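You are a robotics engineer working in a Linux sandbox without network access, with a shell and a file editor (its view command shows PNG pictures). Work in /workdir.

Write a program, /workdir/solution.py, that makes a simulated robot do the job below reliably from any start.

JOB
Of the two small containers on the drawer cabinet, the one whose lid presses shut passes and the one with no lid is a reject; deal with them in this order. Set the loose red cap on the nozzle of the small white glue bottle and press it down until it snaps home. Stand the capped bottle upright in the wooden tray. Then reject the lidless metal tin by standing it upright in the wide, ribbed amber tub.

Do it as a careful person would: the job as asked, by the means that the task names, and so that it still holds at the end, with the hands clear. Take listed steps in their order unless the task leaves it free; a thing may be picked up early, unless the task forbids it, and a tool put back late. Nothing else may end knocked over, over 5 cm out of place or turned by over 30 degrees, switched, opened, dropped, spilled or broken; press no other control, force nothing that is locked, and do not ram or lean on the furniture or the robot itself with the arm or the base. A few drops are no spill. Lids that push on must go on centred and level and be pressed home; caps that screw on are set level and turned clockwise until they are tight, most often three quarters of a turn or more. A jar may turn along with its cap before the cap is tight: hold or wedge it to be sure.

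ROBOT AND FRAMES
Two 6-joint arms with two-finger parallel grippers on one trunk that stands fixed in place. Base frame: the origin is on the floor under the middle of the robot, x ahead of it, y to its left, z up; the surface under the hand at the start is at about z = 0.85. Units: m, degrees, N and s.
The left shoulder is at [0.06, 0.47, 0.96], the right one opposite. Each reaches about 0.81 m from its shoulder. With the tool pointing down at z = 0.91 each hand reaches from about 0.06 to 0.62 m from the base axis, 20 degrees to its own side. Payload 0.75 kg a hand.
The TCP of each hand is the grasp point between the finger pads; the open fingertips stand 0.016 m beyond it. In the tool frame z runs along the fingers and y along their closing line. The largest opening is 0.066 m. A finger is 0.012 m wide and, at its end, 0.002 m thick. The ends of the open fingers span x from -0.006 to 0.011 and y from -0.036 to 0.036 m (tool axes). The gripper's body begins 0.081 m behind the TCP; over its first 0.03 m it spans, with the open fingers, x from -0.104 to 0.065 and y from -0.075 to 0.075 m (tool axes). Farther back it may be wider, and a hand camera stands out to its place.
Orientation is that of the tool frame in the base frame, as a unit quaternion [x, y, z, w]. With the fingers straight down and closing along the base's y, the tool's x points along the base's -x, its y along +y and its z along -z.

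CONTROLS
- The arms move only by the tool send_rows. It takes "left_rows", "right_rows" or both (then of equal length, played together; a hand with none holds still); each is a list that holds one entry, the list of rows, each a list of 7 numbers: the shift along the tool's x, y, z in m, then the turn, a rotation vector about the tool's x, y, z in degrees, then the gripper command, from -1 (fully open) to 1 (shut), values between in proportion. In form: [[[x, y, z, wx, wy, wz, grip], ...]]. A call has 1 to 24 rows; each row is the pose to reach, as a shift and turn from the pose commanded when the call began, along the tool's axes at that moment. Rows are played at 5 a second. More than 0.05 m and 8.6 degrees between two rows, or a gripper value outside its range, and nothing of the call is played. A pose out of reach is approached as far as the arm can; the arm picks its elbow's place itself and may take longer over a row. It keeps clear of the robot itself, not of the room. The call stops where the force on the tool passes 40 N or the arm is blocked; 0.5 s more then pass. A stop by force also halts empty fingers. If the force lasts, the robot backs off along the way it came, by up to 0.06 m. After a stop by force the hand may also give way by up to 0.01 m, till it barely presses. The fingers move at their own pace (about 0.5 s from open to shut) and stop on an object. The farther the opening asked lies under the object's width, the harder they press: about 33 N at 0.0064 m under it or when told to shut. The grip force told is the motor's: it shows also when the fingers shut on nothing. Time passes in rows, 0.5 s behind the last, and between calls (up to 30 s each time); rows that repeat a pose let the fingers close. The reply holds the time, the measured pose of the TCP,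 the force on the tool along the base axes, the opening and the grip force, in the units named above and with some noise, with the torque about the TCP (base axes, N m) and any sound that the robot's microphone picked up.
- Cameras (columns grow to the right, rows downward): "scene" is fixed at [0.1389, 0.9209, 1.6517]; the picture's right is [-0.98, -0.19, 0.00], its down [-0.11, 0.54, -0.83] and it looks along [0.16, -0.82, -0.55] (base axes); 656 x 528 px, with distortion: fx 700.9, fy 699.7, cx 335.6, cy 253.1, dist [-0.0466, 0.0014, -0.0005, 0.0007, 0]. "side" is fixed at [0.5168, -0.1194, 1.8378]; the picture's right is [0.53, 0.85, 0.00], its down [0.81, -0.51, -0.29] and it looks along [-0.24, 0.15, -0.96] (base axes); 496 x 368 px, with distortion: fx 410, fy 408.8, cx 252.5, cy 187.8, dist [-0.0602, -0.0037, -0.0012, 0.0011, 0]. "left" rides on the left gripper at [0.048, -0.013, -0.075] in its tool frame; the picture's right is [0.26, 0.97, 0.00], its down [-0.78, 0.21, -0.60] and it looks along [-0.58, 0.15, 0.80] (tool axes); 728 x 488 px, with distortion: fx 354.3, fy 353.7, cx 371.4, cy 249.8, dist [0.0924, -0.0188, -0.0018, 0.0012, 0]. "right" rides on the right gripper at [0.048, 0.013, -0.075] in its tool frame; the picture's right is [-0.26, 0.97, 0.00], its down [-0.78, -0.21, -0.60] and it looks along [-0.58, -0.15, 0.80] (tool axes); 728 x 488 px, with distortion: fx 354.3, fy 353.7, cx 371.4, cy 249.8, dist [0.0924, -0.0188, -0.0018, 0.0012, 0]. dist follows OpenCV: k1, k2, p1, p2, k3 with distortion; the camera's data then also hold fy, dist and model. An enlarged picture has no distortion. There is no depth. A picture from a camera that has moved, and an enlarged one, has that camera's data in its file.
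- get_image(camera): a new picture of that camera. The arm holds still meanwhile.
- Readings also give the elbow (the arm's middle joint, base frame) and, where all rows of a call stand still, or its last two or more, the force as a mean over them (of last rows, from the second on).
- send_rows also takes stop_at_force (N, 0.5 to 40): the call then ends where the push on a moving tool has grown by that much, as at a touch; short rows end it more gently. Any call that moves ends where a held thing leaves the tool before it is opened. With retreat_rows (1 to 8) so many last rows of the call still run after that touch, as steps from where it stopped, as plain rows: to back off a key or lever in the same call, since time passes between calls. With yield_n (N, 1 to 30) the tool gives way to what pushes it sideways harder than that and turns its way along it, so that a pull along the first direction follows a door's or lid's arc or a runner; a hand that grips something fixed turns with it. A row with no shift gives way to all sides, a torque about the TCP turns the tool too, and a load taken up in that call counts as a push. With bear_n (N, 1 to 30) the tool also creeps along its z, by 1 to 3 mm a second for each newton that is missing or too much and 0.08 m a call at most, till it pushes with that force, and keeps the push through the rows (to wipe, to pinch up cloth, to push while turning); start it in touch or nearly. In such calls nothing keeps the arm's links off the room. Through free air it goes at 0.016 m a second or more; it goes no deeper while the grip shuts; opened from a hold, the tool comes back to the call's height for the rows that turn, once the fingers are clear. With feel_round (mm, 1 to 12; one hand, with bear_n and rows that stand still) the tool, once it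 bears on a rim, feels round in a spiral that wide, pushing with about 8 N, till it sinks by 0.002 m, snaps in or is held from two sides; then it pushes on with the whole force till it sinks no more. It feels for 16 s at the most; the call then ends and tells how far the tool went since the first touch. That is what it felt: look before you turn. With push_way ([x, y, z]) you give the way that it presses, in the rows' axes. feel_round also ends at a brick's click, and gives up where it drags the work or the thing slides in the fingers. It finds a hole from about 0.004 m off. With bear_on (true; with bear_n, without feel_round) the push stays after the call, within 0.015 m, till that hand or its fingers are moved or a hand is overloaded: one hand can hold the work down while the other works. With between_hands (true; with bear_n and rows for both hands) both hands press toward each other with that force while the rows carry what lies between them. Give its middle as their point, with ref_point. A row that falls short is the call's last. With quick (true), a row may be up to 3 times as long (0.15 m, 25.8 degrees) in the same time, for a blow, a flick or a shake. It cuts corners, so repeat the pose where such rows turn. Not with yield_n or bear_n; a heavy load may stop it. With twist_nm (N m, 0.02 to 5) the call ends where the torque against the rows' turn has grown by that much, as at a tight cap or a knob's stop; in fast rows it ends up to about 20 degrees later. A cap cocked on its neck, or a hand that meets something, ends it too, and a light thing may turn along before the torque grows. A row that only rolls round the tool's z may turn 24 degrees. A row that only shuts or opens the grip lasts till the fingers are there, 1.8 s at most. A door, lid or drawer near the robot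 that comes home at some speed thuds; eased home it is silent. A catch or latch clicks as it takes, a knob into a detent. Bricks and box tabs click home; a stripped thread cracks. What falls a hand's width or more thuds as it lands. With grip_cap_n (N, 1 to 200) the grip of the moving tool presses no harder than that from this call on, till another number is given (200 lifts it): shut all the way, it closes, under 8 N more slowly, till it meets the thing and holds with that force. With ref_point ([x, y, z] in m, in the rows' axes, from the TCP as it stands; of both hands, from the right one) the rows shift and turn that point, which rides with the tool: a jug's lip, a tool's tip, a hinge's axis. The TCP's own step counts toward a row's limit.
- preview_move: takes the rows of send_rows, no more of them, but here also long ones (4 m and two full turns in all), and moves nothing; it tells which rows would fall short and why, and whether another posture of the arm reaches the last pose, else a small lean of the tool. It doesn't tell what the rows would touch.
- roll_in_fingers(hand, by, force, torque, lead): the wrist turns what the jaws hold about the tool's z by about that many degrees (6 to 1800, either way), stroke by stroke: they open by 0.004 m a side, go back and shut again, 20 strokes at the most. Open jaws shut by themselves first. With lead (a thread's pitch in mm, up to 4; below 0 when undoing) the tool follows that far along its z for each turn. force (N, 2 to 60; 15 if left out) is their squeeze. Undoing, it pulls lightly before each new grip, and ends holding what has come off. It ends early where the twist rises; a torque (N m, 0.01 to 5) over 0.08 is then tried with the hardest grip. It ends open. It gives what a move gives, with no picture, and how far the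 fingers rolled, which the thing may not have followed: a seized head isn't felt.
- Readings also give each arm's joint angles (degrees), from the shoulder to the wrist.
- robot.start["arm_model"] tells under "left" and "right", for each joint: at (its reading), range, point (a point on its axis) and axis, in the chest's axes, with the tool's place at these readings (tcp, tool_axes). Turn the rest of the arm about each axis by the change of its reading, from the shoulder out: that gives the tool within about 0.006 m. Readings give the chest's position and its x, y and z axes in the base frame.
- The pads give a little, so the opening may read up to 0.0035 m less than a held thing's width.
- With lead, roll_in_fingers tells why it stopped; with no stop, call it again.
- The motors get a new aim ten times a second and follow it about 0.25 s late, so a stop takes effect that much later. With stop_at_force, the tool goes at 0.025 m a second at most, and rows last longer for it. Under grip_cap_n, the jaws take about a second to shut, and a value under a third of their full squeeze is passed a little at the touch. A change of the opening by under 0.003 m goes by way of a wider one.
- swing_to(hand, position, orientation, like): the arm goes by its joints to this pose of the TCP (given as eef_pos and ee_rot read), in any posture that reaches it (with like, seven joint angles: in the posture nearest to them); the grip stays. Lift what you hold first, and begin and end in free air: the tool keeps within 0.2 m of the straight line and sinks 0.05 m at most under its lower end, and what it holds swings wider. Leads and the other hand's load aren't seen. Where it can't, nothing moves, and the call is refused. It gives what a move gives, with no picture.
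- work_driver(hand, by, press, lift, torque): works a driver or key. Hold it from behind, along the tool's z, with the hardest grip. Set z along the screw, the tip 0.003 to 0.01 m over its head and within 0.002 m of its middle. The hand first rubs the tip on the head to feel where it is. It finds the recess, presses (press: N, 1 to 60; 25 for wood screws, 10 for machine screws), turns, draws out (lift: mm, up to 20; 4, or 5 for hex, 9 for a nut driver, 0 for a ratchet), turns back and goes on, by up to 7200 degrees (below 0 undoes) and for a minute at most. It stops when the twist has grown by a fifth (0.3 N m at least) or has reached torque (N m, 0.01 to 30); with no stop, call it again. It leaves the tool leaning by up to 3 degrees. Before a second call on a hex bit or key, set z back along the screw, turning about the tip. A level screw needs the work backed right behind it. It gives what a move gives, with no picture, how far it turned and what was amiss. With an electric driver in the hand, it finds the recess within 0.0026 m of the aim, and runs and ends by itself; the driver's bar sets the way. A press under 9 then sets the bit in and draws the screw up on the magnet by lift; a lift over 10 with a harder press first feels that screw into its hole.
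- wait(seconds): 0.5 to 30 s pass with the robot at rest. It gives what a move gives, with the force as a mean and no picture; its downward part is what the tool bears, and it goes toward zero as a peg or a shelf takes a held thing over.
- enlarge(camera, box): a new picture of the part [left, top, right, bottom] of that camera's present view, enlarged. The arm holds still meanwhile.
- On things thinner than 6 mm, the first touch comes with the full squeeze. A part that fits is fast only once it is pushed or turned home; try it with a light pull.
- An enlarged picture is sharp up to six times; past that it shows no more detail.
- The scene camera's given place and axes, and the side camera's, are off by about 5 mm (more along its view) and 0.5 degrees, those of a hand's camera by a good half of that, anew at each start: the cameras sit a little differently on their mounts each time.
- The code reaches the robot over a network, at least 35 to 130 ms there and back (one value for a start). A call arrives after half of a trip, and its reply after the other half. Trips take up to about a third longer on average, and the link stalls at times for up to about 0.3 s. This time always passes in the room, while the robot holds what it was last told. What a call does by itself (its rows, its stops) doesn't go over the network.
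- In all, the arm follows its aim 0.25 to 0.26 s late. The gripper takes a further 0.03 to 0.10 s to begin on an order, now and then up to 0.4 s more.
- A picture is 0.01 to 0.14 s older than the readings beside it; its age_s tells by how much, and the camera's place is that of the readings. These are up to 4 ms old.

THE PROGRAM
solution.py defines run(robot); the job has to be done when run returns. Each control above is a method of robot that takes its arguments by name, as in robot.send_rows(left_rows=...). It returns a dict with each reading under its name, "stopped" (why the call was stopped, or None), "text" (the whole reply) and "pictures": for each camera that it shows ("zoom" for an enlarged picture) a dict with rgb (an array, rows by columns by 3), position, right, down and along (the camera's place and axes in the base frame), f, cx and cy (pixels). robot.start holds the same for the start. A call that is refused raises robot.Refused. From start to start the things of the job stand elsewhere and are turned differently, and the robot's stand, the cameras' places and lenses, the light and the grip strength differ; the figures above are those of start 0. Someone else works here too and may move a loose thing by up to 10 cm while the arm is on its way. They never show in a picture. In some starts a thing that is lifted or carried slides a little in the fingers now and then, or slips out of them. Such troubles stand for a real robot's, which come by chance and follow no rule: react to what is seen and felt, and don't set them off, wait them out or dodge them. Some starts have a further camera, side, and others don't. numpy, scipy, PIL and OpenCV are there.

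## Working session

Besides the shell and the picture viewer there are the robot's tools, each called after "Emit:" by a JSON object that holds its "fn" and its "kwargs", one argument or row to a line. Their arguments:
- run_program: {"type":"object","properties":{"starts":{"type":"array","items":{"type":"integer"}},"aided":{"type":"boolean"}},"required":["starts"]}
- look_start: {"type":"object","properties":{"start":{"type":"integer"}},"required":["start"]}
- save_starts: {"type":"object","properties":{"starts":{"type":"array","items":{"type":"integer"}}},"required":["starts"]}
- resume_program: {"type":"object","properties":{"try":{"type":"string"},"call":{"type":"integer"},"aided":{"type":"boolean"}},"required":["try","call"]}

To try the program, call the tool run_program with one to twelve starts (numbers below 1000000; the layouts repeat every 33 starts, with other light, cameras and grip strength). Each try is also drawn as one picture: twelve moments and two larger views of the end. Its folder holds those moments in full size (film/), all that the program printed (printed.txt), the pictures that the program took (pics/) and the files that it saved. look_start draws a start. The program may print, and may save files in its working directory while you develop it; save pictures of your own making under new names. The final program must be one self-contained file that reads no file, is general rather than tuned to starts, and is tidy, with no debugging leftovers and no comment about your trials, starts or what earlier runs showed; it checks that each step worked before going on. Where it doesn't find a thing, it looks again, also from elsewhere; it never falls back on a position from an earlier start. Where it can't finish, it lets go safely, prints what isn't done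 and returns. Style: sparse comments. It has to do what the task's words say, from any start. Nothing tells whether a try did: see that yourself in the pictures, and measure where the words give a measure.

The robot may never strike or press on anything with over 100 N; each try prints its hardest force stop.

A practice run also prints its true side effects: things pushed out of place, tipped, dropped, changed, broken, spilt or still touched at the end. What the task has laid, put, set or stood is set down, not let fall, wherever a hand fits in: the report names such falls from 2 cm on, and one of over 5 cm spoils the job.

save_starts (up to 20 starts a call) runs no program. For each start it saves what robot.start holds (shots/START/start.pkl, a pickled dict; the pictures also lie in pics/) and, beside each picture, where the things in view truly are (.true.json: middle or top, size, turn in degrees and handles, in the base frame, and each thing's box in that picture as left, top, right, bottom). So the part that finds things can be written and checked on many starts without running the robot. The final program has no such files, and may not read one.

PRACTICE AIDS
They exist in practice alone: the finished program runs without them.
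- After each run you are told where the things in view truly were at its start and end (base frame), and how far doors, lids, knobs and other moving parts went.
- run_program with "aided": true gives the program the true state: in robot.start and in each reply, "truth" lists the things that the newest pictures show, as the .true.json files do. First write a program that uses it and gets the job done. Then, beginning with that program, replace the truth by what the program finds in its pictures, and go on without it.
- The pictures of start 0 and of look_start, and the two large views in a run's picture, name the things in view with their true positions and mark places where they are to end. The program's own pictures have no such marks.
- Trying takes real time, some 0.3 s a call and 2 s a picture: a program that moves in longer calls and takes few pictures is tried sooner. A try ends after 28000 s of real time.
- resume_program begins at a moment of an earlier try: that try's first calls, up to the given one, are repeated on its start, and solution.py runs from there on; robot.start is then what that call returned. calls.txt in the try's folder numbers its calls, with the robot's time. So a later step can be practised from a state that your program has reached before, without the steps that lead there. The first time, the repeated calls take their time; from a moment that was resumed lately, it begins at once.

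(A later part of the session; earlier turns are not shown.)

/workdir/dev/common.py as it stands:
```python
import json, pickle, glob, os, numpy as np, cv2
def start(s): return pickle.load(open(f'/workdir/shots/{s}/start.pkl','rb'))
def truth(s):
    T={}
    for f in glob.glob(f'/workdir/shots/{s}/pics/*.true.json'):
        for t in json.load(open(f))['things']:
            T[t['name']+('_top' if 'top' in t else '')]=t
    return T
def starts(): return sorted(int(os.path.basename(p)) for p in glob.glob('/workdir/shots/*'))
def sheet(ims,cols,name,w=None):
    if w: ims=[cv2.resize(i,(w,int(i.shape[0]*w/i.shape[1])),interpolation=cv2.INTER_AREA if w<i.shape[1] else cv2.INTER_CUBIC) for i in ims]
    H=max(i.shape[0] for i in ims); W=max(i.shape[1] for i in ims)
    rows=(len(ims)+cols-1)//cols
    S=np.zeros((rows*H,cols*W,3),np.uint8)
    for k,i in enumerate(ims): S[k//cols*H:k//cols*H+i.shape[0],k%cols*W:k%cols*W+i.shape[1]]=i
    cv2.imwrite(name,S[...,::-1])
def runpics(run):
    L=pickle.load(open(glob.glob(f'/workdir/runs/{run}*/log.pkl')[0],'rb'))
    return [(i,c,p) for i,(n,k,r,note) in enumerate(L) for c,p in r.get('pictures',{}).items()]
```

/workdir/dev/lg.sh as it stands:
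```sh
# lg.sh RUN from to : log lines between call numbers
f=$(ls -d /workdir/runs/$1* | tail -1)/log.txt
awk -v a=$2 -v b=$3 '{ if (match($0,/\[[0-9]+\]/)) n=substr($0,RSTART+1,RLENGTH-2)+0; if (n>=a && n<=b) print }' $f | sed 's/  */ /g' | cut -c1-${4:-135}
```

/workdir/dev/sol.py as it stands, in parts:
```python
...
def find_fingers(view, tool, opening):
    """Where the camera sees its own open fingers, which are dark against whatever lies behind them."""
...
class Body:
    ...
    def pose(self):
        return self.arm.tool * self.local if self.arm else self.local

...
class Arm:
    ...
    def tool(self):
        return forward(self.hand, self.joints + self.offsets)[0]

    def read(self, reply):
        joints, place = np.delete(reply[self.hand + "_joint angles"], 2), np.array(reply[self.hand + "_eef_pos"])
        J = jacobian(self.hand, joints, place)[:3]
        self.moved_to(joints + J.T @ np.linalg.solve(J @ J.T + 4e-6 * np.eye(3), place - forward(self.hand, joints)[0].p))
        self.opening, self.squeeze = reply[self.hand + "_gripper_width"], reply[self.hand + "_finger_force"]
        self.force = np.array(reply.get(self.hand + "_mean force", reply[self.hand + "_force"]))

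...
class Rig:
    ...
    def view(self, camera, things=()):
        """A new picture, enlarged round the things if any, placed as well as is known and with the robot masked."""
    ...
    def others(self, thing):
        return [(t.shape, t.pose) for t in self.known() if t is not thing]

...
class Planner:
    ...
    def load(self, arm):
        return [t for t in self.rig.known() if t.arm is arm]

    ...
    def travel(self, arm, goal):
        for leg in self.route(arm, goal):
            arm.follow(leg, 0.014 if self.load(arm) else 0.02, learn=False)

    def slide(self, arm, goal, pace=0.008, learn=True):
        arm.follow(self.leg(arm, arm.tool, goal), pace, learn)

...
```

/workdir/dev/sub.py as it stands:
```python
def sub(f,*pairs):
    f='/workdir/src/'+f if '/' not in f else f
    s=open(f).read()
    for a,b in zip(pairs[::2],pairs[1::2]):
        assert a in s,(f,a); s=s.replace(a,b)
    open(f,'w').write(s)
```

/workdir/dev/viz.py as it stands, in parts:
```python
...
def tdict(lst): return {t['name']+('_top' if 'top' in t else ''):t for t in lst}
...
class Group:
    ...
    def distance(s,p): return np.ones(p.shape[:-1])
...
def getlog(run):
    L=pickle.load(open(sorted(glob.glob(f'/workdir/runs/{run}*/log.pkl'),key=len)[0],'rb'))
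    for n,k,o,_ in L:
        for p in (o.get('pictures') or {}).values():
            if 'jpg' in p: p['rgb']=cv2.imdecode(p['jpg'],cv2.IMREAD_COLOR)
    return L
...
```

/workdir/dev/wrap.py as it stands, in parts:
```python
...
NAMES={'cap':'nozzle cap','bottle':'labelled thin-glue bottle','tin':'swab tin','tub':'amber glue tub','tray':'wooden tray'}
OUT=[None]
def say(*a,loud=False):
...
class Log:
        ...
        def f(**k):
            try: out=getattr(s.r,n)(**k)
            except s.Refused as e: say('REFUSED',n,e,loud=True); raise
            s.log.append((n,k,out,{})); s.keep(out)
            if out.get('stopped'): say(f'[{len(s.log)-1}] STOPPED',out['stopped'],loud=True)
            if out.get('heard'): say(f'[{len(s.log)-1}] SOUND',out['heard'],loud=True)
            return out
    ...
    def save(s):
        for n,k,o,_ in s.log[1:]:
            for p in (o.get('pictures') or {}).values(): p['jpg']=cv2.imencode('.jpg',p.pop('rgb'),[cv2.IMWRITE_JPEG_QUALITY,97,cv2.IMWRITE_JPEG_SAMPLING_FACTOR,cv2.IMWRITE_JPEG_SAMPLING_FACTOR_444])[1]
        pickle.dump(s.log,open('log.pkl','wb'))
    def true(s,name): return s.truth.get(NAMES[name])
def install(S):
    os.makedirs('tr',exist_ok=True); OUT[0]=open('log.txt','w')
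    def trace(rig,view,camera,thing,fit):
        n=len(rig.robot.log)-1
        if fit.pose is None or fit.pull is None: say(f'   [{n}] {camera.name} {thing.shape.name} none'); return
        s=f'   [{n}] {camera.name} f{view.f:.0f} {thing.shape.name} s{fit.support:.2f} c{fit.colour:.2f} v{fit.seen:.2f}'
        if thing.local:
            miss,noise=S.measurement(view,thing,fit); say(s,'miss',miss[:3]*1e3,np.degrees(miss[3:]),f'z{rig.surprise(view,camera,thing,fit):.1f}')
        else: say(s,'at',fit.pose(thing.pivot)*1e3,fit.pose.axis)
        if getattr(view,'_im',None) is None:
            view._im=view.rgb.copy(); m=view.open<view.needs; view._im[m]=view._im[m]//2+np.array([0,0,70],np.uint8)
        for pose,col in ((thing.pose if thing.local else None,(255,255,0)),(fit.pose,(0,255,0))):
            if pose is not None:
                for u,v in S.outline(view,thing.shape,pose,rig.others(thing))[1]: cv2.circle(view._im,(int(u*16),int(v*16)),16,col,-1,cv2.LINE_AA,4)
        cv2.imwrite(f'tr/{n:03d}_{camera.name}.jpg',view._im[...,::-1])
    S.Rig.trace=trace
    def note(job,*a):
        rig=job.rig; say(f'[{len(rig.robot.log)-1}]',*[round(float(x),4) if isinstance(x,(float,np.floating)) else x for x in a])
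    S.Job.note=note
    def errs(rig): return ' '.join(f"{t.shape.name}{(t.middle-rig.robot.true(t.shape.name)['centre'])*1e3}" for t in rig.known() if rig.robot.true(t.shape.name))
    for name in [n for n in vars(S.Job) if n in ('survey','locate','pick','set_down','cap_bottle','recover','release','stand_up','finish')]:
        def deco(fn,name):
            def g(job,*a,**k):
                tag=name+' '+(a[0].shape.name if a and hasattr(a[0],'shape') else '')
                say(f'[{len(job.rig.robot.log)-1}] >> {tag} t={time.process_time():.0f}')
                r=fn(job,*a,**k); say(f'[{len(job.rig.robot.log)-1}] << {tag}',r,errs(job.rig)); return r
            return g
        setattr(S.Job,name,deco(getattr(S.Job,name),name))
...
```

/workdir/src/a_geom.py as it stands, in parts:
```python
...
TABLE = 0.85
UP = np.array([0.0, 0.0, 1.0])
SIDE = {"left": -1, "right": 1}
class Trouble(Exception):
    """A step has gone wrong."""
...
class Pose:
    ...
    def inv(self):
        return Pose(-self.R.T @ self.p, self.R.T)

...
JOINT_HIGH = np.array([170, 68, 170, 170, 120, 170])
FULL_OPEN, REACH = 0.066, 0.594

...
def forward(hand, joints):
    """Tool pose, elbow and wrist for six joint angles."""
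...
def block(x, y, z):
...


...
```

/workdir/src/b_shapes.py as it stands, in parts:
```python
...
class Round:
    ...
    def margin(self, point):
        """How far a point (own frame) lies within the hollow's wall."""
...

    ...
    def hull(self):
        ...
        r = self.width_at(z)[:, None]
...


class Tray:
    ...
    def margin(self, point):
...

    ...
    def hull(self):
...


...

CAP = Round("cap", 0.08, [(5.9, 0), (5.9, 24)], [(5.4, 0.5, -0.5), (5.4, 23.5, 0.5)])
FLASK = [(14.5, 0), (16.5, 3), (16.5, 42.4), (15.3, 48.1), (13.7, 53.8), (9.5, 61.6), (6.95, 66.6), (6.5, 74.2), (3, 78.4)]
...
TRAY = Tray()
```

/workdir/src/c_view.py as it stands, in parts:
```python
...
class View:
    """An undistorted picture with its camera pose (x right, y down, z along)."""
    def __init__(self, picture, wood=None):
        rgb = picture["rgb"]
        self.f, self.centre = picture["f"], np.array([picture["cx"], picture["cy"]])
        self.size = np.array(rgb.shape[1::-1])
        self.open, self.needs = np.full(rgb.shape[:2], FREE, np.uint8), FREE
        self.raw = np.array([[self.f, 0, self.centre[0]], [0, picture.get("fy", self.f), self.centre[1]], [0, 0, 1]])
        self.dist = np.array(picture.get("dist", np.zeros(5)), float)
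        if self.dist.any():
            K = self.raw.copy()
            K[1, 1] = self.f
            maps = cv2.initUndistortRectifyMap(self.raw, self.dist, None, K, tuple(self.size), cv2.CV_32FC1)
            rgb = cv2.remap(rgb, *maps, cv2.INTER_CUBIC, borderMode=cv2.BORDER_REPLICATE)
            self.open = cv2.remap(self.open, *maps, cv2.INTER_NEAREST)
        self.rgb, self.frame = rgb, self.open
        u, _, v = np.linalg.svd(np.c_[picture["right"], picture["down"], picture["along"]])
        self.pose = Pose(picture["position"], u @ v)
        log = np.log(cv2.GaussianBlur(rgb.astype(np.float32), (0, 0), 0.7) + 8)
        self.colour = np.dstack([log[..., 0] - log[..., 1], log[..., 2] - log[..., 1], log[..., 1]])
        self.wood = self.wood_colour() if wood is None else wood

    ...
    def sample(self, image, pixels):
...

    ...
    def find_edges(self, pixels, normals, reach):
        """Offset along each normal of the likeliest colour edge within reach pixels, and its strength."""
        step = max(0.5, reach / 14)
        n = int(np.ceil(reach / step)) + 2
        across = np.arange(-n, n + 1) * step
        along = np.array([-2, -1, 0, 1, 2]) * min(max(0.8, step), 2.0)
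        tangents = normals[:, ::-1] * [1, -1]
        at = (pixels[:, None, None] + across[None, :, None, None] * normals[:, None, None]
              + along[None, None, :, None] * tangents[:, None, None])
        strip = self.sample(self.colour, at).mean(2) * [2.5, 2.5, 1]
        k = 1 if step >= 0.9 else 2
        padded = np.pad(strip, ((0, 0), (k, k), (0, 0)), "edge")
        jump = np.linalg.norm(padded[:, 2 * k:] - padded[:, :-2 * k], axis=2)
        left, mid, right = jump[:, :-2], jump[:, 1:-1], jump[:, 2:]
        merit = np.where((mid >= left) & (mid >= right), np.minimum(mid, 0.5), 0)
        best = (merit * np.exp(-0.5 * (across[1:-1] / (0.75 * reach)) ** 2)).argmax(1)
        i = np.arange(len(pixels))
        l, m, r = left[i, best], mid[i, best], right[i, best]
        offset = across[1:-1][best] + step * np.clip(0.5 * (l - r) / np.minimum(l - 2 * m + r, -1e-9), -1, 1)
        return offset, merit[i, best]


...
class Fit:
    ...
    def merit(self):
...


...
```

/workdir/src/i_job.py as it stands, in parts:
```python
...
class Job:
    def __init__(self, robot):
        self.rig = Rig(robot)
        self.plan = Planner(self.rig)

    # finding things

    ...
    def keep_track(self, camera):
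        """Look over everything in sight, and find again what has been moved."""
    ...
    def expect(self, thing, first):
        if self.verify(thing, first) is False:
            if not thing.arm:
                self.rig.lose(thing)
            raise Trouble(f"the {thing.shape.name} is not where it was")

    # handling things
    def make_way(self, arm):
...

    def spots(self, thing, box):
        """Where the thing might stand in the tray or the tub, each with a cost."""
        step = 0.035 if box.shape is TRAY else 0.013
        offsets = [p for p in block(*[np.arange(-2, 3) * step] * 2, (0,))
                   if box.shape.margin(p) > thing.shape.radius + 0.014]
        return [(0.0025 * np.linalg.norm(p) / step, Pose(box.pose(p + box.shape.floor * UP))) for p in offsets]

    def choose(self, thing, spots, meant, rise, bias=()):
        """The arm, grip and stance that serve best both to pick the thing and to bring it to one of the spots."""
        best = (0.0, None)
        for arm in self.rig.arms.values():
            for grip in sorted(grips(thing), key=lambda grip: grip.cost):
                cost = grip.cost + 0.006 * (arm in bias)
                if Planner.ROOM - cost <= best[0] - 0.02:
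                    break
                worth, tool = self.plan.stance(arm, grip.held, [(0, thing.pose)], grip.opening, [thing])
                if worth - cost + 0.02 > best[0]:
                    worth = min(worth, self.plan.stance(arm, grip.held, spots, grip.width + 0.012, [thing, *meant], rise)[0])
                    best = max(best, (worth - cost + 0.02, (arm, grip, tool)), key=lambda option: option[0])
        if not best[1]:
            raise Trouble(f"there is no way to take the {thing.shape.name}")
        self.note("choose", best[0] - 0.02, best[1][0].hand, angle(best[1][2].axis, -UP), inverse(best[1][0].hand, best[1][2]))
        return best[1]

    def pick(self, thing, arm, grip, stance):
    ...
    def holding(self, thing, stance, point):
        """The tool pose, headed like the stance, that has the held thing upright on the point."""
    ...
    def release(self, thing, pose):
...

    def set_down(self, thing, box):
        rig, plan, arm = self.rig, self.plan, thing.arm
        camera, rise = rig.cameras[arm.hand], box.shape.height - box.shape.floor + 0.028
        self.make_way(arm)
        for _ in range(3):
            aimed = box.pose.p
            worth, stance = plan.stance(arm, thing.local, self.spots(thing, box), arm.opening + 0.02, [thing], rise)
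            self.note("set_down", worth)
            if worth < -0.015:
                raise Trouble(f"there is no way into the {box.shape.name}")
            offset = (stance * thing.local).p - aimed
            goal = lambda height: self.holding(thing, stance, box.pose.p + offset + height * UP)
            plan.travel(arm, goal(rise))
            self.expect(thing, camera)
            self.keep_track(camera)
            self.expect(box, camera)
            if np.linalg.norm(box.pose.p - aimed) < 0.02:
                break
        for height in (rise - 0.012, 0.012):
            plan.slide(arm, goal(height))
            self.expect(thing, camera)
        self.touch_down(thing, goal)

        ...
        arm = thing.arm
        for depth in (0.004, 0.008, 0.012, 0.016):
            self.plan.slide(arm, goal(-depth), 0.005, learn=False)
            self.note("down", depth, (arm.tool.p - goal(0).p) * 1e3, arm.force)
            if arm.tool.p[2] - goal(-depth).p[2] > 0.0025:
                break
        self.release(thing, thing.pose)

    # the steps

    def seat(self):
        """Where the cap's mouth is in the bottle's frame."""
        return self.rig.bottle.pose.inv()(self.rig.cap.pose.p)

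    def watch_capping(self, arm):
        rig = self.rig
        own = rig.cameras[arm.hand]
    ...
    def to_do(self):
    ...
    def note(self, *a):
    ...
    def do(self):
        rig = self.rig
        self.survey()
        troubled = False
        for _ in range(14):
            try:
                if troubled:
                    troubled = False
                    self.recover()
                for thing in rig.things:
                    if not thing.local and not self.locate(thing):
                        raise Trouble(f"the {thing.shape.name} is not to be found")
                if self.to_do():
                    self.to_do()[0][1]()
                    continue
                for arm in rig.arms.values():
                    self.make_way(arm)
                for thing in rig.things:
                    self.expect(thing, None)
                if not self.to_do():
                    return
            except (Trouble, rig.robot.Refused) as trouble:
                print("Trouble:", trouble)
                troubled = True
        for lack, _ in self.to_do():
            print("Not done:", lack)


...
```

```bash
cd /workdir/dev && python - <<'E'
from viz import *
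for run in ('012_start2','012_start3'):
    L=getlog(run); last={}
    for i,(n,k,o,_) in enumerate(L):
        T=tdict(o.get('truth',[]))
        for name in ('amber glue tub',):
            if name in T and T[name]['centre']!=last.get(name): print(run,i,n,name,T[name]['centre'],T.get('swab tin')); last[name]=T[name]['centre']
E
sh lg.sh 012_start2 88 116;
```

```text
012_start2 0 start amber glue tub [0.506, 0.078, 0.907] {'name': 'swab tin', 'centre': [0.346, 0.097, 0.9], 'size': [0.064, 0.064, 0.1], 'yaw': 68.0, 'tilt': 0, 'foot_top_z': [0.85, 0.95]}
012_start2 112 send_rows amber glue tub [0.507, 0.077, 0.907] {'name': 'swab tin', 'centre': [0.509, 0.061, 0.912], 'size': [0.064, 0.064, 0.1], 'yaw': 78.0, 'tilt': 1, 'foot_top_z': [0.862, 0.963]}
012_start2 113 send_rows amber glue tub [0.507, 0.076, 0.907] {'name': 'swab tin', 'centre': [0.509, 0.061, 0.913], 'size': [0.064, 0.064, 0.1], 'yaw': 78.0, 'tilt': 1, 'foot_top_z': [0.862, 0.963]}
012_start3 0 start amber glue tub [0.538, 0.137, 0.907] {'name': 'swab tin', 'centre': [0.312, 0.154, 0.9], 'size': [0.064, 0.064, 0.1], 'yaw': 20.0, 'tilt': 0, 'foot_top_z': [0.85, 0.95]}
012_start3 91 send_rows amber glue tub [0.539, 0.136, 0.907] {'name': 'swab tin', 'centre': [0.538, 0.126, 0.912], 'size': [0.064, 0.064, 0.1], 'yaw': 41.0, 'tilt': 1, 'foot_top_z': [0.862, 0.963]}
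 [88] left f354 tub s0.71 c0.92 v0.92 miss [1.2 3.1 1.8] [-0.2 -0.6 -0. ] z0.4
 [88] left f354 tray s0.91 c0.99 v0.33 miss [-0. -4.8 -3.6] [0. 0.1 0. ] z0.3
 [88] left f354 tin s0.82 c0.99 v0.25 miss [ 0.1 -4.2 -4.7] [-0.6 0.4 -0. ] z0.9
 [89] left f634 tin s0.93 c0.99 v0.25 miss [ 1.6 -0.9 -3.5] [ 0.3 -1.2 -0. ] z0.8
 [91] left f354 tub s0.63 c0.93 v0.76 miss [ 0.2 1.6 -1.4] [ 0.2 0.2 -0. ] z0.5
 [91] left f354 tray s0.87 c0.85 v0.21 miss [-0.6 -3.4 0.2] [-0.8 0.5 -0.8] z0.3
 [91] left f354 tin s0.90 c0.99 v0.43 miss [ 0.6 -1.3 -3.3] [ 0.2 -0.2 0. ] z0.6
 [92] left f496 tin s0.94 c1.00 v0.43 miss [ 0.8 -1.3 -2.8] [ 0.2 -0.1 0. ] z0.7
 [95] left f422 tin s0.87 c1.00 v0.56 miss [ 0.1 -0.6 -2.3] [ 0.3 0.1 -0. ] z0.7
 [98] left f373 tin s0.86 c0.99 v0.60 miss [ 0.6 -0.6 -0.7] [-0.5 -0.3 0. ] z0.6
[99] grip 0.0041 29.1
 [101] left f375 tin s0.86 c0.98 v0.49 miss [1. 0.5 0.8] [-2.4 0.8 0. ] z1.1
[101] << pick tin None tub[4.2 0.5 0.4] tray[ 8.8 1.7 -0. ] tin[ 3.5 -0.8 -1.4] bottle[5.7 4. 1. ]
[101] >> set_down tin t=62
[101] set_down 0.0175
 [105] left f389 tin s0.90 c0.90 v0.49 miss [ 0. -0.1 -0.2] [-0.3 0.3 -0. ] z0.2
 [106] left f354 tin s0.90 c0.94 v0.49 miss [-0. -0.1 -0.1] [-0.2 0.1 -0. ] z0.2
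 [107] scene f1903 tub s0.79 c1.00 v0.89 miss [-1.6 0.1 -3.9] [-0.7 0.3 -0. ] z1.2
 [109] left f390 tin s0.90 c0.88 v0.49 miss [ 0. -0.1 -0.1] [-0.2 0. -0. ] z0.1
 [111] left f390 tin s0.84 c0.69 v0.49 miss [ 0.1 -0.2 0.1] [-0.3 -0.1 0. ] z0.4
[112] down 0.004 [ 1.4 -1.3 -2.2] [ 9.6 -8.5 3.3]
[113] down 0.008 [ 1.6 -1.5 -2. ] [-0.4 -0.1 0.1]
[113] >> release tin t=65
[115] << release tin None tub[2.9 2.9 0.4] tray[ 8.8 1.9 -0. ] tin[3.1 4.1 0.1] bottle[5.6 4.1 1. ]
[115] << set_down tin None tub[2.9 2.9 0.4] tray[ 8.8 1.9 -0. ] tin[3.1 4.1 0.1] bottle[5.6 4.1 1. ]
 [116] side f2394 tin s0.81 c0.55 v0.92 miss [ 1.3 -4.1 0.6] [-0.4 -0.1 -0. ] z0.7
```

```bash
cd /workdir/dev && python - <<'E'
from sub import sub
sub('c_view.py','''        log = np.log(cv2.GaussianBlur(rgb.astype(np.float32), (0, 0), 0.7) + 8)
''','''        self.plain = cv2.GaussianBlur(rgb.astype(np.float32), (0, 0), 0.7)
        log = np.log(self.plain + 8)
''','''        return offset, merit[i, best]
''','''        if step < 0.9:
            offset = offset + self.steepest(pixels + offset[:, None] * normals, normals, tangents)
        return offset, merit[i, best]

    def steepest(self, pixels, normals, tangents):
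        """How far from these edge points the plain picture changes most; its logarithm leans to the dark side."""
        across = np.arange(-5, 6) * 0.5
        at = (pixels[:, None, None] + across[None, :, None, None] * normals[:, None, None]
              + np.arange(-2, 3)[None, None, :, None] * 0.8 * tangents[:, None, None])
        strip = self.sample(self.plain, at).mean(2)
        strip = 2 * strip - strip.mean(2, keepdims=True) * 1.2
        change = np.diff(strip, axis=1)
        slope = np.maximum((change * change[:, 3:7].sum(1, keepdims=True)).sum(2), 0)
        weight = np.maximum(slope - 0.5 * slope[:, 2:8].max(1, keepdims=True), 0) + 1e-6
        return weight @ (across[1:] - 0.25) / weight.sum(1)
''')
sub('b_shapes.py','[(5.9, 0), (5.9, 24)], [(5.4, 0.5, -0.5), (5.4, 23.5, 0.5)]','[(6, 0), (6, 24)], [(5.5, 0.5, -0.5), (5.5, 23.5, 0.5)]')
sub('a_geom.py','0.066, 0.594','0.066, 0.588')
s=open('/workdir/src/i_job.py').read()
a=s.index('    def spots(self'); b=s.index('    def choose(')
s=s[:a]+'''    def spots(self, thing, box):
        """Where the thing might stand in the tray, the tub or (no box) on the bench, each with a cost."""
        if box:
            step = 0.035 if box.shape is TRAY else 0.013
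            offsets = [p for p in block(*[np.arange(-2, 3) * step] * 2, (0,))
                       if box.shape.margin(p) > thing.shape.radius + 0.014]
            return [(0.0025 * np.linalg.norm(p) / step, Pose(box.pose(p + box.shape.floor * UP))) for p in offsets]
        spots, here = [], thing.middle
        for x, y in [here[:2]] + [p[:2] for p in block(np.arange(0.3, 0.5, 0.025), np.arange(-0.2, 0.2, 0.025), (0,))]:
            spot = Pose([x, y, TABLE])
            room = min(shape.distance(pose.inv()(spot(thing.shape.hull()))).min() for shape, pose in self.rig.others(thing))
            if room > 0.01 and cv2.pointPolygonTest(self.bench, (x, y), True) > -0.005:
                spots.append((0.03 * np.hypot(x - here[0], y - here[1]) + 0.3 * max(0.04 - room, 0), spot))
        return sorted(spots, key=lambda spot: spot[0])[:8]

    def rise(self, box):
        return 0.028 + (box.shape.height - box.shape.floor if box else 0)

    def way_into(self, thing, box):
        arm = thing.arm
        return self.plan.stance(arm, thing.local, self.spots(thing, box), arm.opening + 0.02, [thing], self.rise(box))

'''+s[b:]
a=s.index('    def set_down(self'); b=s.index('    # the steps')
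s=s[:a]+'''    def set_down(self, thing, box=None):
        """Stand the held thing in the tray or the tub, or else on the bench."""
        plan, arm, rise = self.plan, thing.arm, self.rise(box)
        camera, stance = self.rig.cameras[arm.hand], None
        self.make_way(arm)
        for _ in range(4):
            worth, stance = self.way_into(thing, box)
            self.note("set_down", worth)
            if worth < -0.015:
                raise Trouble(f"there is no way to set the {thing.shape.name} down")
            spot = (stance * thing.local).p
            goal = lambda height: self.holding(thing, stance, spot + height * UP)
            if np.linalg.norm((thing.pose.p - spot)[:2]) < 0.02 and camera is None:
                break
            plan.travel(arm, goal(rise))
            camera = self.rig.cameras[arm.hand]
            self.expect(thing, camera)
            self.keep_track(camera)
            if box:
                self.expect(box, camera)
            camera = None
        for height in (rise - 0.008, 0.012):
            plan.slide(arm, goal(height))
            self.expect(thing, self.rig.cameras[arm.hand])
        self.touch_down(thing, goal)

    def touch_down(self, thing, goal):
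        """Lower the thing till the arm is held up by it, and let go."""
        arm = thing.arm
        try:
            for depth in (0.005, 0.009, 0.013, 0.017):
                self.plan.slide(arm, goal(-depth), 0.005, learn=False)
                self.note("down", depth, (arm.tool.p - goal(0).p) * 1e3, arm.force)
                if arm.tool.p[2] - goal(-depth).p[2] > 0.002:
                    break
        except Stopped:
            if arm.tool.p[2] - goal(0).p[2] > 0.003:
                raise
        self.release(thing, thing.pose)

'''+s[b:]
open('/workdir/src/i_job.py','w').write(s)
sub('i_job.py','''        if not thing.arm:
            rise = box.shape.height - box.shape.floor + 0.028
            self.pick(thing, *self.choose(thing, self.spots(thing, box), [], rise))
''','''        if thing.arm and self.way_into(thing, box)[0] < 0:
            self.set_down(thing)
        if not thing.arm:
            self.pick(thing, *self.choose(thing, self.spots(thing, box), [], self.rise(box)))
''','''                if self.to_do():
                    self.to_do()[0][1]()''','''                if self.bench is None:
                    self.bench = cv2.convexHull(np.float32([t.pose(t.shape.hull())[:, :2].mean(0) for t in rig.things]))
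                if self.to_do():
                    self.to_do()[0][1]()''','''        self.plan = Planner(self.rig)
''','''        self.plan = Planner(self.rig)
        self.bench = None
''')
sub('/workdir/dev/wrap.py','''        if getattr(view,'_im',None) is None:''','''        if fit.support>.5: FITS.append(dict(i=n,cam=camera.name,name=thing.shape.name,capped=thing.shape is S.CAPPED,held=bool(thing.arm),pose=(fit.pose.p,fit.pose.R),exp=(thing.pose.p,thing.pose.R) if thing.local else None,vpose=(view.pose.p,view.pose.R),open=cv2.imencode('.png',view.open)[1],needs=view.needs,others=[(s.name,p.p,p.R) for s,p in rig.others(thing)],f=view.f,sup=fit.support,seen=fit.seen))
        if getattr(view,'_im',None) is None:''','OUT=[None]','OUT=[None]; FITS=[]',"pickle.dump(s.log,open('log.pkl','wb'))","pickle.dump(s.log,open('log.pkl','wb')); pickle.dump(FITS,open('fits.pkl','wb'))","os.makedirs('tr',exist_ok=True);","os.makedirs('tr',exist_ok=True); FITS.clear();")
E
sh build.sh; cat t_fing.py | head -20; python - <<'E'
from viz import *
out=[]
for s in starts():
    r=start(s)
    for h in SIDE:
        v=View(r['pictures'][h]); tool=forward(h,np.delete(r[h+'_joint angles'],2))[0]; f=find_fingers(v,tool,r[h+'_gripper_width']); d=(tool.inv()*f.pose).p*1e3; out.append([*d,f.support])
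out=np.array(out); print(out[::2].mean(0),out[1::2].mean(0),out.std(0),np.sort(out[:,3])[:12])
E
```

```text
from viz import *
from scipy.optimize import least_squares
from scipy.sparse import lil_matrix
V=[]
for s in starts():
    d=start(s)
    for h in SIDE:
        v=View(d['pictures'][h]); V.append((v,rpose(d,h),d[h+'_gripper_width'],h,s))
def corners(t): return np.array([[-3.5-t[0]-45*t[1],45*t[2],-29],[-3.5-t[0],0,16],[8.5+t[0],0,16],[8.5+t[0]+t[6],t[3],16],[8.5+t[0]+t[6]+45*t[4],t[3]+45*t[5],-29]])*MM
th0=th=np.array([0,.31,.1,1.2,.31,.42,0]); Fingers.CORNERS=corners(th)
poses=[find_fingers(v,tool,w).pose for v,tool,w,h,s in V]; x=np.r_[th,np.concatenate([np.r_[(p.p-V[i][1].p)*1e3,0,0,0] for i,p in enumerate(poses)])]
def posef(x,i): d=x[7+6*i:13+6*i]; return Pose(V[i][1].p+d[:3]*MM,turn(np.radians(d[3:]))@V[i][1].R)
for it,reach in enumerate((25,12,5,3)):
    Fingers.CORNERS=corners(x[:7]); M=[]
    for i,(v,tool,w,h,s) in enumerate(V):
        p=posef(x,i); P,N=Fingers(w).edges(p.inv()(v.pose.p)); m=unit((N@p.R.T@v.pose.R)[:,:2]); px=v.project(p(P))
        t=np.arange(-reach,reach+.1,.25); g=v.sample(cv2.GaussianBlur(v.rgb[...,1].astype(np.float32),(0,0),.7),px[:,None]+t[None,:,None]*m[:,None]); dg=g[:,4:]-g[:,:-4]
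        j=dg.argmax(1); k=v.sees(px)&(dg.max(1)>18)&(g[np.arange(len(j)),np.maximum(j-12,0)]<65)
        M.append((px+m*t[2:-2][j][:,None],m,k))
    def res(x,parts=False):
[ 0.07 -0.56 -0.82  1.  ] [ 1.15  0.81 -0.66  1.  ] [2.42 2.05 3.06 0.01] [0.94 0.99 0.99 0.99 0.99 1.   1.   1.   1.   1.   1.   1.  ]
```

Emit:
{"fn": "run_program", "kwargs": {
  "starts": [1,4,5,6,7,8],
  "aided": true
}}

```text
start 1: the program ran to its end; ended at 311 s after 163 calls; force stops 0; side effects: none; picture: runs/013_start1/film.png
truly, at the start (base frame, m): labelled thin-glue bottle middle [0.346, 0.005, 0.902], turned 37.0 degrees; wooden tray top [0.534, -0.19, 0.858], turned 88.0 degrees; swab tin middle [0.413, 0.187, 0.9], turned -149.0 degrees; wax tub top [0.652, 0.137, 0.862], turned -167.0 degrees; nozzle cap middle [0.414, 0.05, 0.862], turned 90.0 degrees; wooden tray middle [0.534, -0.19, 0.875], turned 90.0 degrees; lid middle [0.48, 0.47, 1.033], turned -100.0 degrees; amber glue tub middle [0.652, 0.137, 0.907], turned -167.0 degrees; top abrasives cabinet drawer middle [0.471, -0.03, 0.719], slid to 0.0 (shut 0.0, open 0.385); wood-glue bottle middle [0.48, 0.47, 0.944], turned -100.0 degrees
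truly, at the end (base frame, m): labelled thin-glue bottle middle [0.539, -0.182, 0.91], turned 8.0 degrees; wooden tray top [0.534, -0.19, 0.858], turned 88.0 degrees; swab tin middle [0.63, 0.124, 0.912], turned -132.0 degrees; wax tub top [0.652, 0.137, 0.862], turned -167.0 degrees; lid middle [0.48, 0.47, 1.033], turned -100.0 degrees; nozzle cap middle [0.539, -0.182, 0.953], turned 82.0 degrees; wood-glue bottle middle [0.48, 0.47, 0.944], turned -100.0 degrees
truly, parts that move: top abrasives cabinet drawer slides from 0 (shut) to 385 (open) mm: 0 at the start, 0 to 0 on the way, 0 at the end; second abrasives cabinet drawer slides from 0 (shut) to 385 (open) mm: 0 at the start, 0 to 0 on the way, 0 at the end
[37] SOUND snap
[109] Trouble: the tin is not where it was
[123] Trouble: the tin is not where it was

start 4: the program ran to its end; ended at 307 s after 172 calls; force stops 0; side effects: none; picture: runs/013_start4/film.png
truly, at the start (base frame, m): labelled thin-glue bottle middle [0.362, -0.048, 0.902], turned -74.0 degrees; wooden tray top [0.544, -0.29, 0.858], turned 88.0 degrees; swab tin middle [0.316, 0.073, 0.9], turned -92.0 degrees; wax tub top [0.55, 0.05, 0.862], turned 91.0 degrees; nozzle cap middle [0.424, -0.05, 0.862], turned 90.0 degrees; amber glue tub middle [0.55, 0.05, 0.907], turned 91.0 degrees; lid middle [0.48, 0.37, 1.033], turned -100.0 degrees; wooden tray middle [0.544, -0.29, 0.875], turned 90.0 degrees; wood-glue bottle middle [0.48, 0.37, 0.944], turned -100.0 degrees; top abrasives cabinet drawer middle [0.471, -0.13, 0.719], slid to 0.0 (shut 0.0, open 0.385)
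truly, at the end (base frame, m): labelled thin-glue bottle middle [0.55, -0.29, 0.91], turned -108.0 degrees; wooden tray top [0.544, -0.29, 0.858], turned 88.0 degrees; swab tin middle [0.522, 0.051, 0.912], turned -89.0 degrees; wax tub top [0.55, 0.05, 0.862], turned 91.0 degrees; lid middle [0.48, 0.37, 1.033], turned -100.0 degrees; wood-glue bottle middle [0.48, 0.37, 0.944], turned -100.0 degrees; nozzle cap middle [0.55, -0.29, 0.953], turned -4.0 degrees
truly, parts that move: top abrasives cabinet drawer slides from 0 (shut) to 385 (open) mm: 0 at the start, 0 to 0 on the way, 0 at the end; second abrasives cabinet drawer slides from 0 (shut) to 385 (open) mm: 0 at the start, 0 to 0 on the way, 0 at the end
[75] Trouble: the bottle is not where it was
[110] SOUND snap

start 5: the program ran to its end; ended at 198 s after 99 calls; force stops 0; side effects: none; picture: runs/013_start5/film.png
truly, at the start (base frame, m): labelled thin-glue bottle middle [0.495, -0.096, 0.902], turned -3.0 degrees; wooden tray top [0.439, -0.24, 0.858], turned 88.0 degrees; swab tin middle [0.311, 0.109, 0.9], turned -139.0 degrees; wax tub top [0.513, 0.044, 0.862], turned -175.0 degrees; nozzle cap middle [0.319, 0.0, 0.862], turned 90.0 degrees; amber glue tub middle [0.513, 0.044, 0.907], turned -175.0 degrees; wooden tray middle [0.439, -0.24, 0.875], turned 90.0 degrees; lid middle [0.48, 0.42, 1.033], turned -100.0 degrees; top abrasives cabinet drawer middle [0.471, -0.08, 0.719], slid to 0.0 (shut 0.0, open 0.385); wood-glue bottle middle [0.48, 0.42, 0.944], turned -100.0 degrees
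truly, at the end (base frame, m): labelled thin-glue bottle middle [0.442, -0.238, 0.91], turned -12.0 degrees; wooden tray top [0.439, -0.24, 0.858], turned 88.0 degrees; swab tin middle [0.516, 0.029, 0.912], turned -133.0 degrees; wax tub top [0.513, 0.044, 0.862], turned -175.0 degrees; nozzle cap middle [0.442, -0.238, 0.953], turned 61.0 degrees; wooden tray middle [0.439, -0.24, 0.875], turned 90.0 degrees; lid middle [0.48, 0.42, 1.033], turned -100.0 degrees; wood-glue bottle middle [0.48, 0.42, 0.944], turned -100.0 degrees
truly, parts that move: top abrasives cabinet drawer slides from 0 (shut) to 385 (open) mm: 0 at the start, 0 to 0 on the way, 0 at the end; second abrasives cabinet drawer slides from 0 (shut) to 385 (open) mm: 0 at the start, 0 to 0 on the way, 0 at the end
[39] SOUND snap

start 6: the program ran to its end; ended at 72 s after 47 calls; force stops 0; side effects: spare thin glue/cap is still touched; picture: runs/013_start6/film.png
truly, at the start (base frame, m): labelled thin-glue bottle middle [0.46, 0.107, 0.902], turned -11.0 degrees; wooden tray top [0.53, -0.119, 0.858], turned 88.0 degrees; swab tin middle [0.408, 0.227, 0.9], turned 104.0 degrees; wax tub top [0.623, 0.109, 0.862], turned 96.0 degrees; nozzle cap middle [0.41, 0.121, 0.862], turned 90.0 degrees; wooden tray middle [0.53, -0.119, 0.875], turned 90.0 degrees; lid middle [0.53, 0.47, 1.033], turned -100.0 degrees; amber glue tub middle [0.623, 0.109, 0.907], turned 96.0 degrees; wood-glue bottle middle [0.53, 0.47, 0.944], turned -100.0 degrees
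truly, at the end (base frame, m): labelled thin-glue bottle middle [0.46, 0.107, 0.902], turned -11.0 degrees; wooden tray top [0.53, -0.119, 0.858], turned 88.0 degrees; swab tin middle [0.408, 0.227, 0.9], turned 104.0 degrees; wax tub top [0.623, 0.109, 0.862], turned 96.0 degrees; nozzle cap middle [0.408, 0.121, 0.996], turned 85.0 degrees; amber glue tub middle [0.623, 0.109, 0.907], turned 96.0 degrees; wooden tray middle [0.53, -0.119, 0.875], turned 90.0 degrees; top abrasives cabinet drawer middle [0.521, -0.03, 0.719], slid to 0.0 (shut 0.0, open 0.385); lid middle [0.53, 0.47, 1.033], turned -100.0 degrees; wood-glue bottle middle [0.53, 0.47, 0.944], turned -100.0 degrees
truly, parts that move: top abrasives cabinet drawer slides from 0 (shut) to 385 (open) mm: 0 at the start, 0 to 0 on the way, 0 at the end; second abrasives cabinet drawer slides from 0 (shut) to 385 (open) mm: 0 at the start, 0 to 0 on the way, 0 at the end
[31] Trouble: there is no way to the nozzle
[33] Trouble: there is no way to the nozzle
[35] Trouble: there is no way to the nozzle
[37] Trouble: there is no way to the nozzle
[38] Trouble: there is no way to the nozzle
[39] Trouble: there is no way to the nozzle
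[40] Trouble: there is no way to the nozzle
[41] Trouble: there is no way to the nozzle
[42] Trouble: there is no way to the nozzle
[43] Trouble: there is no way to the nozzle
[44] Trouble: there is no way to the nozzle
[45] Trouble: there is no way to the nozzle
[46] Trouble: there is no way to the nozzle
[47] Trouble: there is no way to the nozzle
[47] Not done: the cap is not on the bottle
[47] Not done: the bottle is not in the tray
[47] Not done: the tin is not in the tub

start 7: the program ran to its end; ended at 732 s after 443 calls; force stops 0; side effects: swab tin is still touched; picture: runs/013_start7/film.png
truly, at the start (base frame, m): labelled thin-glue bottle middle [0.487, -0.097, 0.902], turned 87.0 degrees; wooden tray top [0.535, -0.24, 0.858], turned 88.0 degrees; swab tin middle [0.445, 0.098, 0.9], turned 129.0 degrees; wax tub top [0.673, 0.077, 0.862], turned -131.0 degrees; nozzle cap middle [0.415, 0.0, 0.862], turned 90.0 degrees; lid middle [0.48, 0.42, 1.033], turned -100.0 degrees; wood-glue bottle middle [0.48, 0.42, 0.944], turned -100.0 degrees
truly, at the end (base frame, m): labelled thin-glue bottle middle [0.54, -0.24, 0.91], turned 77.0 degrees; wooden tray top [0.535, -0.24, 0.858], turned 88.0 degrees; swab tin middle [0.444, 0.098, 0.921], turned -115.0 degrees; wax tub top [0.673, 0.077, 0.862], turned -131.0 degrees; amber glue tub middle [0.673, 0.077, 0.907], turned -131.0 degrees; wood-glue bottle middle [0.48, 0.42, 0.944], turned -100.0 degrees; top abrasives cabinet drawer middle [0.471, -0.08, 0.719], slid to 0.0 (shut 0.0, open 0.385); lid middle [0.48, 0.42, 1.033], turned -100.0 degrees; nozzle cap middle [0.54, -0.24, 0.953], turned 69.0 degrees; wooden tray middle [0.535, -0.24, 0.875], turned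 90.0 degrees; second abrasives cabinet drawer middle [0.471, -0.08, 0.573], slid to 0.0 (shut 0.0, open 0.385)
truly, parts that move: top abrasives cabinet drawer slides from 0 (shut) to 385 (open) mm: 0 at the start, 0 to 0 on the way, 0 at the end; second abrasives cabinet drawer slides from 0 (shut) to 385 (open) mm: 0 at the start, 0 to 0 on the way, 0 at the end
[39] SOUND snap
[88] Trouble: there is no way to set the tin down
[121] Trouble: there is no way to set the tin down
[152] Trouble: there is no way to set the tin down
[181] Trouble: the grip on the tin has failed
[203] Trouble: there is no way to set the tin down
[235] Trouble: there is no way to set the tin down
[269] Trouble: there is no way to set the tin down
[307] Trouble: there is no way to set the tin down
[340] Trouble: there is no way to set the tin down
[373] Trouble: there is no way to set the tin down
[408] Trouble: there is no way to set the tin down
[443] Trouble: there is no way to set the tin down
[443] Not done: the tin is not in the tub

start 8: the program ran to its end; ended at 305 s after 153 calls; force stops 0; side effects: none; picture: runs/013_start8/film.png
truly, at the start (base frame, m): labelled thin-glue bottle middle [0.306, -0.184, 0.902], turned -31.0 degrees; wooden tray top [0.446, -0.24, 0.858], turned 88.0 degrees; swab tin middle [0.313, 0.083, 0.9], turned 85.0 degrees; wax tub top [0.508, 0.064, 0.862], turned -16.0 degrees; nozzle cap middle [0.326, 0.0, 0.862], turned 90.0 degrees; amber glue tub middle [0.508, 0.064, 0.907], turned -16.0 degrees; wooden tray middle [0.446, -0.24, 0.875], turned 90.0 degrees; lid middle [0.48, 0.42, 1.033], turned -100.0 degrees; top abrasives cabinet drawer middle [0.471, -0.08, 0.719], slid to 0.0 (shut 0.0, open 0.385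)
truly, at the end (base frame, m): labelled thin-glue bottle middle [0.442, -0.237, 0.91], turned -48.0 degrees; wooden tray top [0.446, -0.24, 0.858], turned 88.0 degrees; swab tin middle [0.522, 0.047, 0.912], turned 119.0 degrees; wax tub top [0.508, 0.064, 0.862], turned -16.0 degrees; nozzle cap middle [0.442, -0.237, 0.953], turned 53.0 degrees; lid middle [0.48, 0.42, 1.033], turned -100.0 degrees; wooden tray middle [0.446, -0.24, 0.875], turned 90.0 degrees; wood-glue bottle middle [0.48, 0.42, 0.944], turned -100.0 degrees; amber glue tub middle [0.508, 0.064, 0.907], turned -16.0 degrees
truly, parts that move: top abrasives cabinet drawer slides from 0 (shut) to 385 (open) mm: 0 at the start, 0 to 0 on the way, 0 at the end; second abrasives cabinet drawer slides from 0 (shut) to 385 (open) mm: 0 at the start, 0 to 0 on the way, 0 at the end
[53] Trouble: the cap has not snapped home
[78] SOUND snap
[114] Trouble: the tin is not where it was
```

```bash
cd /workdir/dev && cat > tk.py <<'E'
"""tk.py RUN name [from to]: truth track of a thing (changes only) with the tool"""
from viz import *; import sys
N={'cap':'nozzle cap','bottle':'labelled thin-glue bottle','tin':'swab tin','tub':'amber glue tub','tray':'wooden tray'}
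L=pickle.load(open(sorted(glob.glob(f'/workdir/runs/{sys.argv[1]}*/log.pkl'),key=len)[0],'rb')); a,b=map(int,sys.argv[3:5]) if len(sys.argv)>3 else (0,9999); last={}
for i,(n,k,o,_) in enumerate(L):
    T=tdict(o.get('truth',[])); s=''
    for name in sys.argv[2].split(','):
        t=T.get(N[name])
        if t and (t['centre'],t['tilt'])!=last.get(name): last[name]=(t['centre'],t['tilt']); s+=f" {name} {' '.join(str(round(c*1e3)) for c in t['centre'])} t{t['tilt']}"
    if s and a<=i<=b: print(i,s,end=' |')
print()
E
sh lg.sh 013_start4 0 76 | grep -v '^ \[' | cut -c1-110; python tk.py 013_start4 cap,bottle 0 112; sh lg.sh 013_start4 66 78
```

```text
[0] >> survey t=1
[2] << survey None tub[ 2.8 -2.2 0.2] tray[ 5.4 -1.1 0. ] tin[ 5.8 -0. 0.2] bottle[ 7.6 -2.4 -1. ] cap[ 6.2 -0
[2] >> cap_bottle t=14
[2] choose 0.01 right 35.0012 [ 37. 39.5 73.1 38.4 62. -90. ]
[2] >> pick cap t=16
[29] grip 0.0103 21.8
[31] << pick cap None tub[ 1.6 -7.4 0.4] tray[ 0.7 -7.8 0. ] tin[ 1.5 -4.5 0.2] bottle[ 2.4 -7.3 -0.7] cap[ 1.
[40] seat [ -4.1 -3.3 149.1]
[49] seat [-10.4 -3.7 107.7]
[54] seat [ -3.2 -1. 106.1]
[62] seat [ -0.2 0.5 107.8]
[63] press 0.094 [ 0.3 -1.2 94.6] [ 0.7 0.5 -2.9] 
[64] press 0.084 [ 0.7 0.3 89.1] [-1.2 -1. 0.8] 
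[65] press 0.079 [ 0.5 1.5 87.8] [-0.9 -0.8 2.7] 
[66] press 0.075 [ 1.6 3.2 87.5] [1.6 2.8 5.4] 
[67] press 0.071 [ 2.2 4.6 87.5] [ 5.1 6.9 11.4] 
[68] press 0.067 [ 3.3 5. 87.4] [0.6 2.6 8.5] 
[69] press 0.061 [ 4.4 6.7 86.8] [-3.1 -3.7 10.6] 
[72] seat [ 5.3 8.5 89. ]
[75] Trouble: the bottle is not where it was
[75] >> recover t=41
0  cap 424 -50 862 t0 bottle 362 -48 902 t0 |29  cap 423 -51 862 t0 |30  cap 422 -52 882 t1 |32  cap 418 -51 979 t1 |33  cap 358 -50 999 t2 |35  cap 357 -50 1000 t2 |39  cap 357 -49 1000 t2 |42  cap 361 -45 966 t3 bottle 363 -48 902 t1 |43  cap 363 -46 966 t3 |44  cap 362 -45 966 t3 |45  cap 362 -47 958 t3 bottle 362 -48 902 t0 |46  cap 362 -46 962 t3 |49  cap 362 -47 962 t3 |50  cap 372 -44 962 t3 bottle 366 -46 903 t5 |51  cap 371 -41 962 t2 bottle 366 -45 903 t5 |53  cap 371 -42 962 t2 |55  cap 374 -40 961 t2 bottle 367 -44 903 t6 |56  cap 374 -40 963 t2 |57  cap 373 -41 962 t2 bottle 367 -45 903 t6 |58  cap 373 -40 964 t2 bottle 367 -44 903 t6 |59  cap 373 -40 965 t2 |63  cap 374 -41 953 t2 bottle 368 -44 903 t7 |64  cap 375 -40 947 t2 bottle 370 -42 903 t7 |65  cap 374 -39 945 t2 bottle 370 -42 903 t8 |66  cap 376 -38 945 t2 bottle 371 -41 903 t9 |67  cap 376 -36 945 t2 bottle 372 -40 903 t10 |68  cap 377 -36 945 t2 |69  cap 379 -35 945 t2 bottle 373 -39 903 t11 |77  cap 377 -33 983 t2 bottle 375 -35 902 t0 |80  cap 377 -33 984 t2 |83  cap 377 -33 985 t2 |85  cap 371 -38 994 t4 |87  cap 372 -39 995 t4 |91  cap 372 -38 996 t4 |92  cap 374 -39 966 t4 |93  cap 373 -37 967 t4 |94  cap 373 -38 968 t4 |99  cap 375 -35 971 t3 |100  cap 375 -35 972 t3 |101  cap 376 -34 973 t3 |104  cap 375 -34 973 t3 |106  cap 376 -35 959 t2 |107  cap 376 -35 949 t2 |108  cap 376 -34 946 t2 |109  cap 377 -34 946 t2 bottle 376 -35 902 t1 |110  cap 377 -32 945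 t1 bottle 377 -33 902 t1 |112  bottle 377 -32 902 t1 |
[66] press 0.075 [ 1.6 3.2 87.5] [1.6 2.8 5.4] 
[67] press 0.071 [ 2.2 4.6 87.5] [ 5.1 6.9 11.4] 
[68] press 0.067 [ 3.3 5. 87.4] [0.6 2.6 8.5] 
[69] press 0.061 [ 4.4 6.7 86.8] [-3.1 -3.7 10.6] 
 [70] right f1376 cap s0.88 c0.93 v0.97 miss [0.1 0. 0.1] [-1.6 1.5 4.4] z1.2
 [71] left f1118 bottle s0.79 c0.88 v0.85 miss [-0.9 15.4 14. ] [-4.4 7.9 0. ] z15.1
 [71] left f1118 cap s0.96 c0.71 v0.39 miss [2. 2.2 0.5] [-0.6 1.5 1.5] z2.8
 [72] right f436 bottle s0.44 c1.00 v0.38 miss [-0.9 1.8 11.1] [-0.2 2. 0. ] z6.9
[72] seat [ 5.3 8.5 89. ]
 [73] right f436 bottle s0.40 c1.00 v0.38 miss [-0.9 1.8 10.9] [ 0.9 0.9 -0. ] z6.5
 [74] side f3073 bottle s0.36 c0.23 v0.37 miss [-3.7 -5.3 6.3] [ 0.2 -0.3 0. ] z2.4
 [75] left f1196 bottle s0.70 c0.85 v0.82 miss [-1.2 13.9 13.9] [-1.2 8.7 0. ] z14.5
[75] Trouble: the bottle is not where it was
[75] >> recover t=41
 [76] right f1376 cap s0.86 c0.99 v1.00 miss [-0.6 -0.6 0.4] [-0. -1.5 18.2] z0.8
[77] << recover None tub[-4.7 2.5 0.2] tray[-3. 0.8 0. ] tin[-1.1 1.9 0.4] cap[ 1.5 -1.3 6. ]
[77] >> locate bottle t=41
 [78] scene f701 bottle s0.27 c0.65 v0.96 at [ 247.1 -106.7 900.5] [0. 0. 1.]
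 [78] scene f701 bottle s0.26 c0.65 v0.70 at [247. -84.6 900.9] [ 0. -0. 1.]
```

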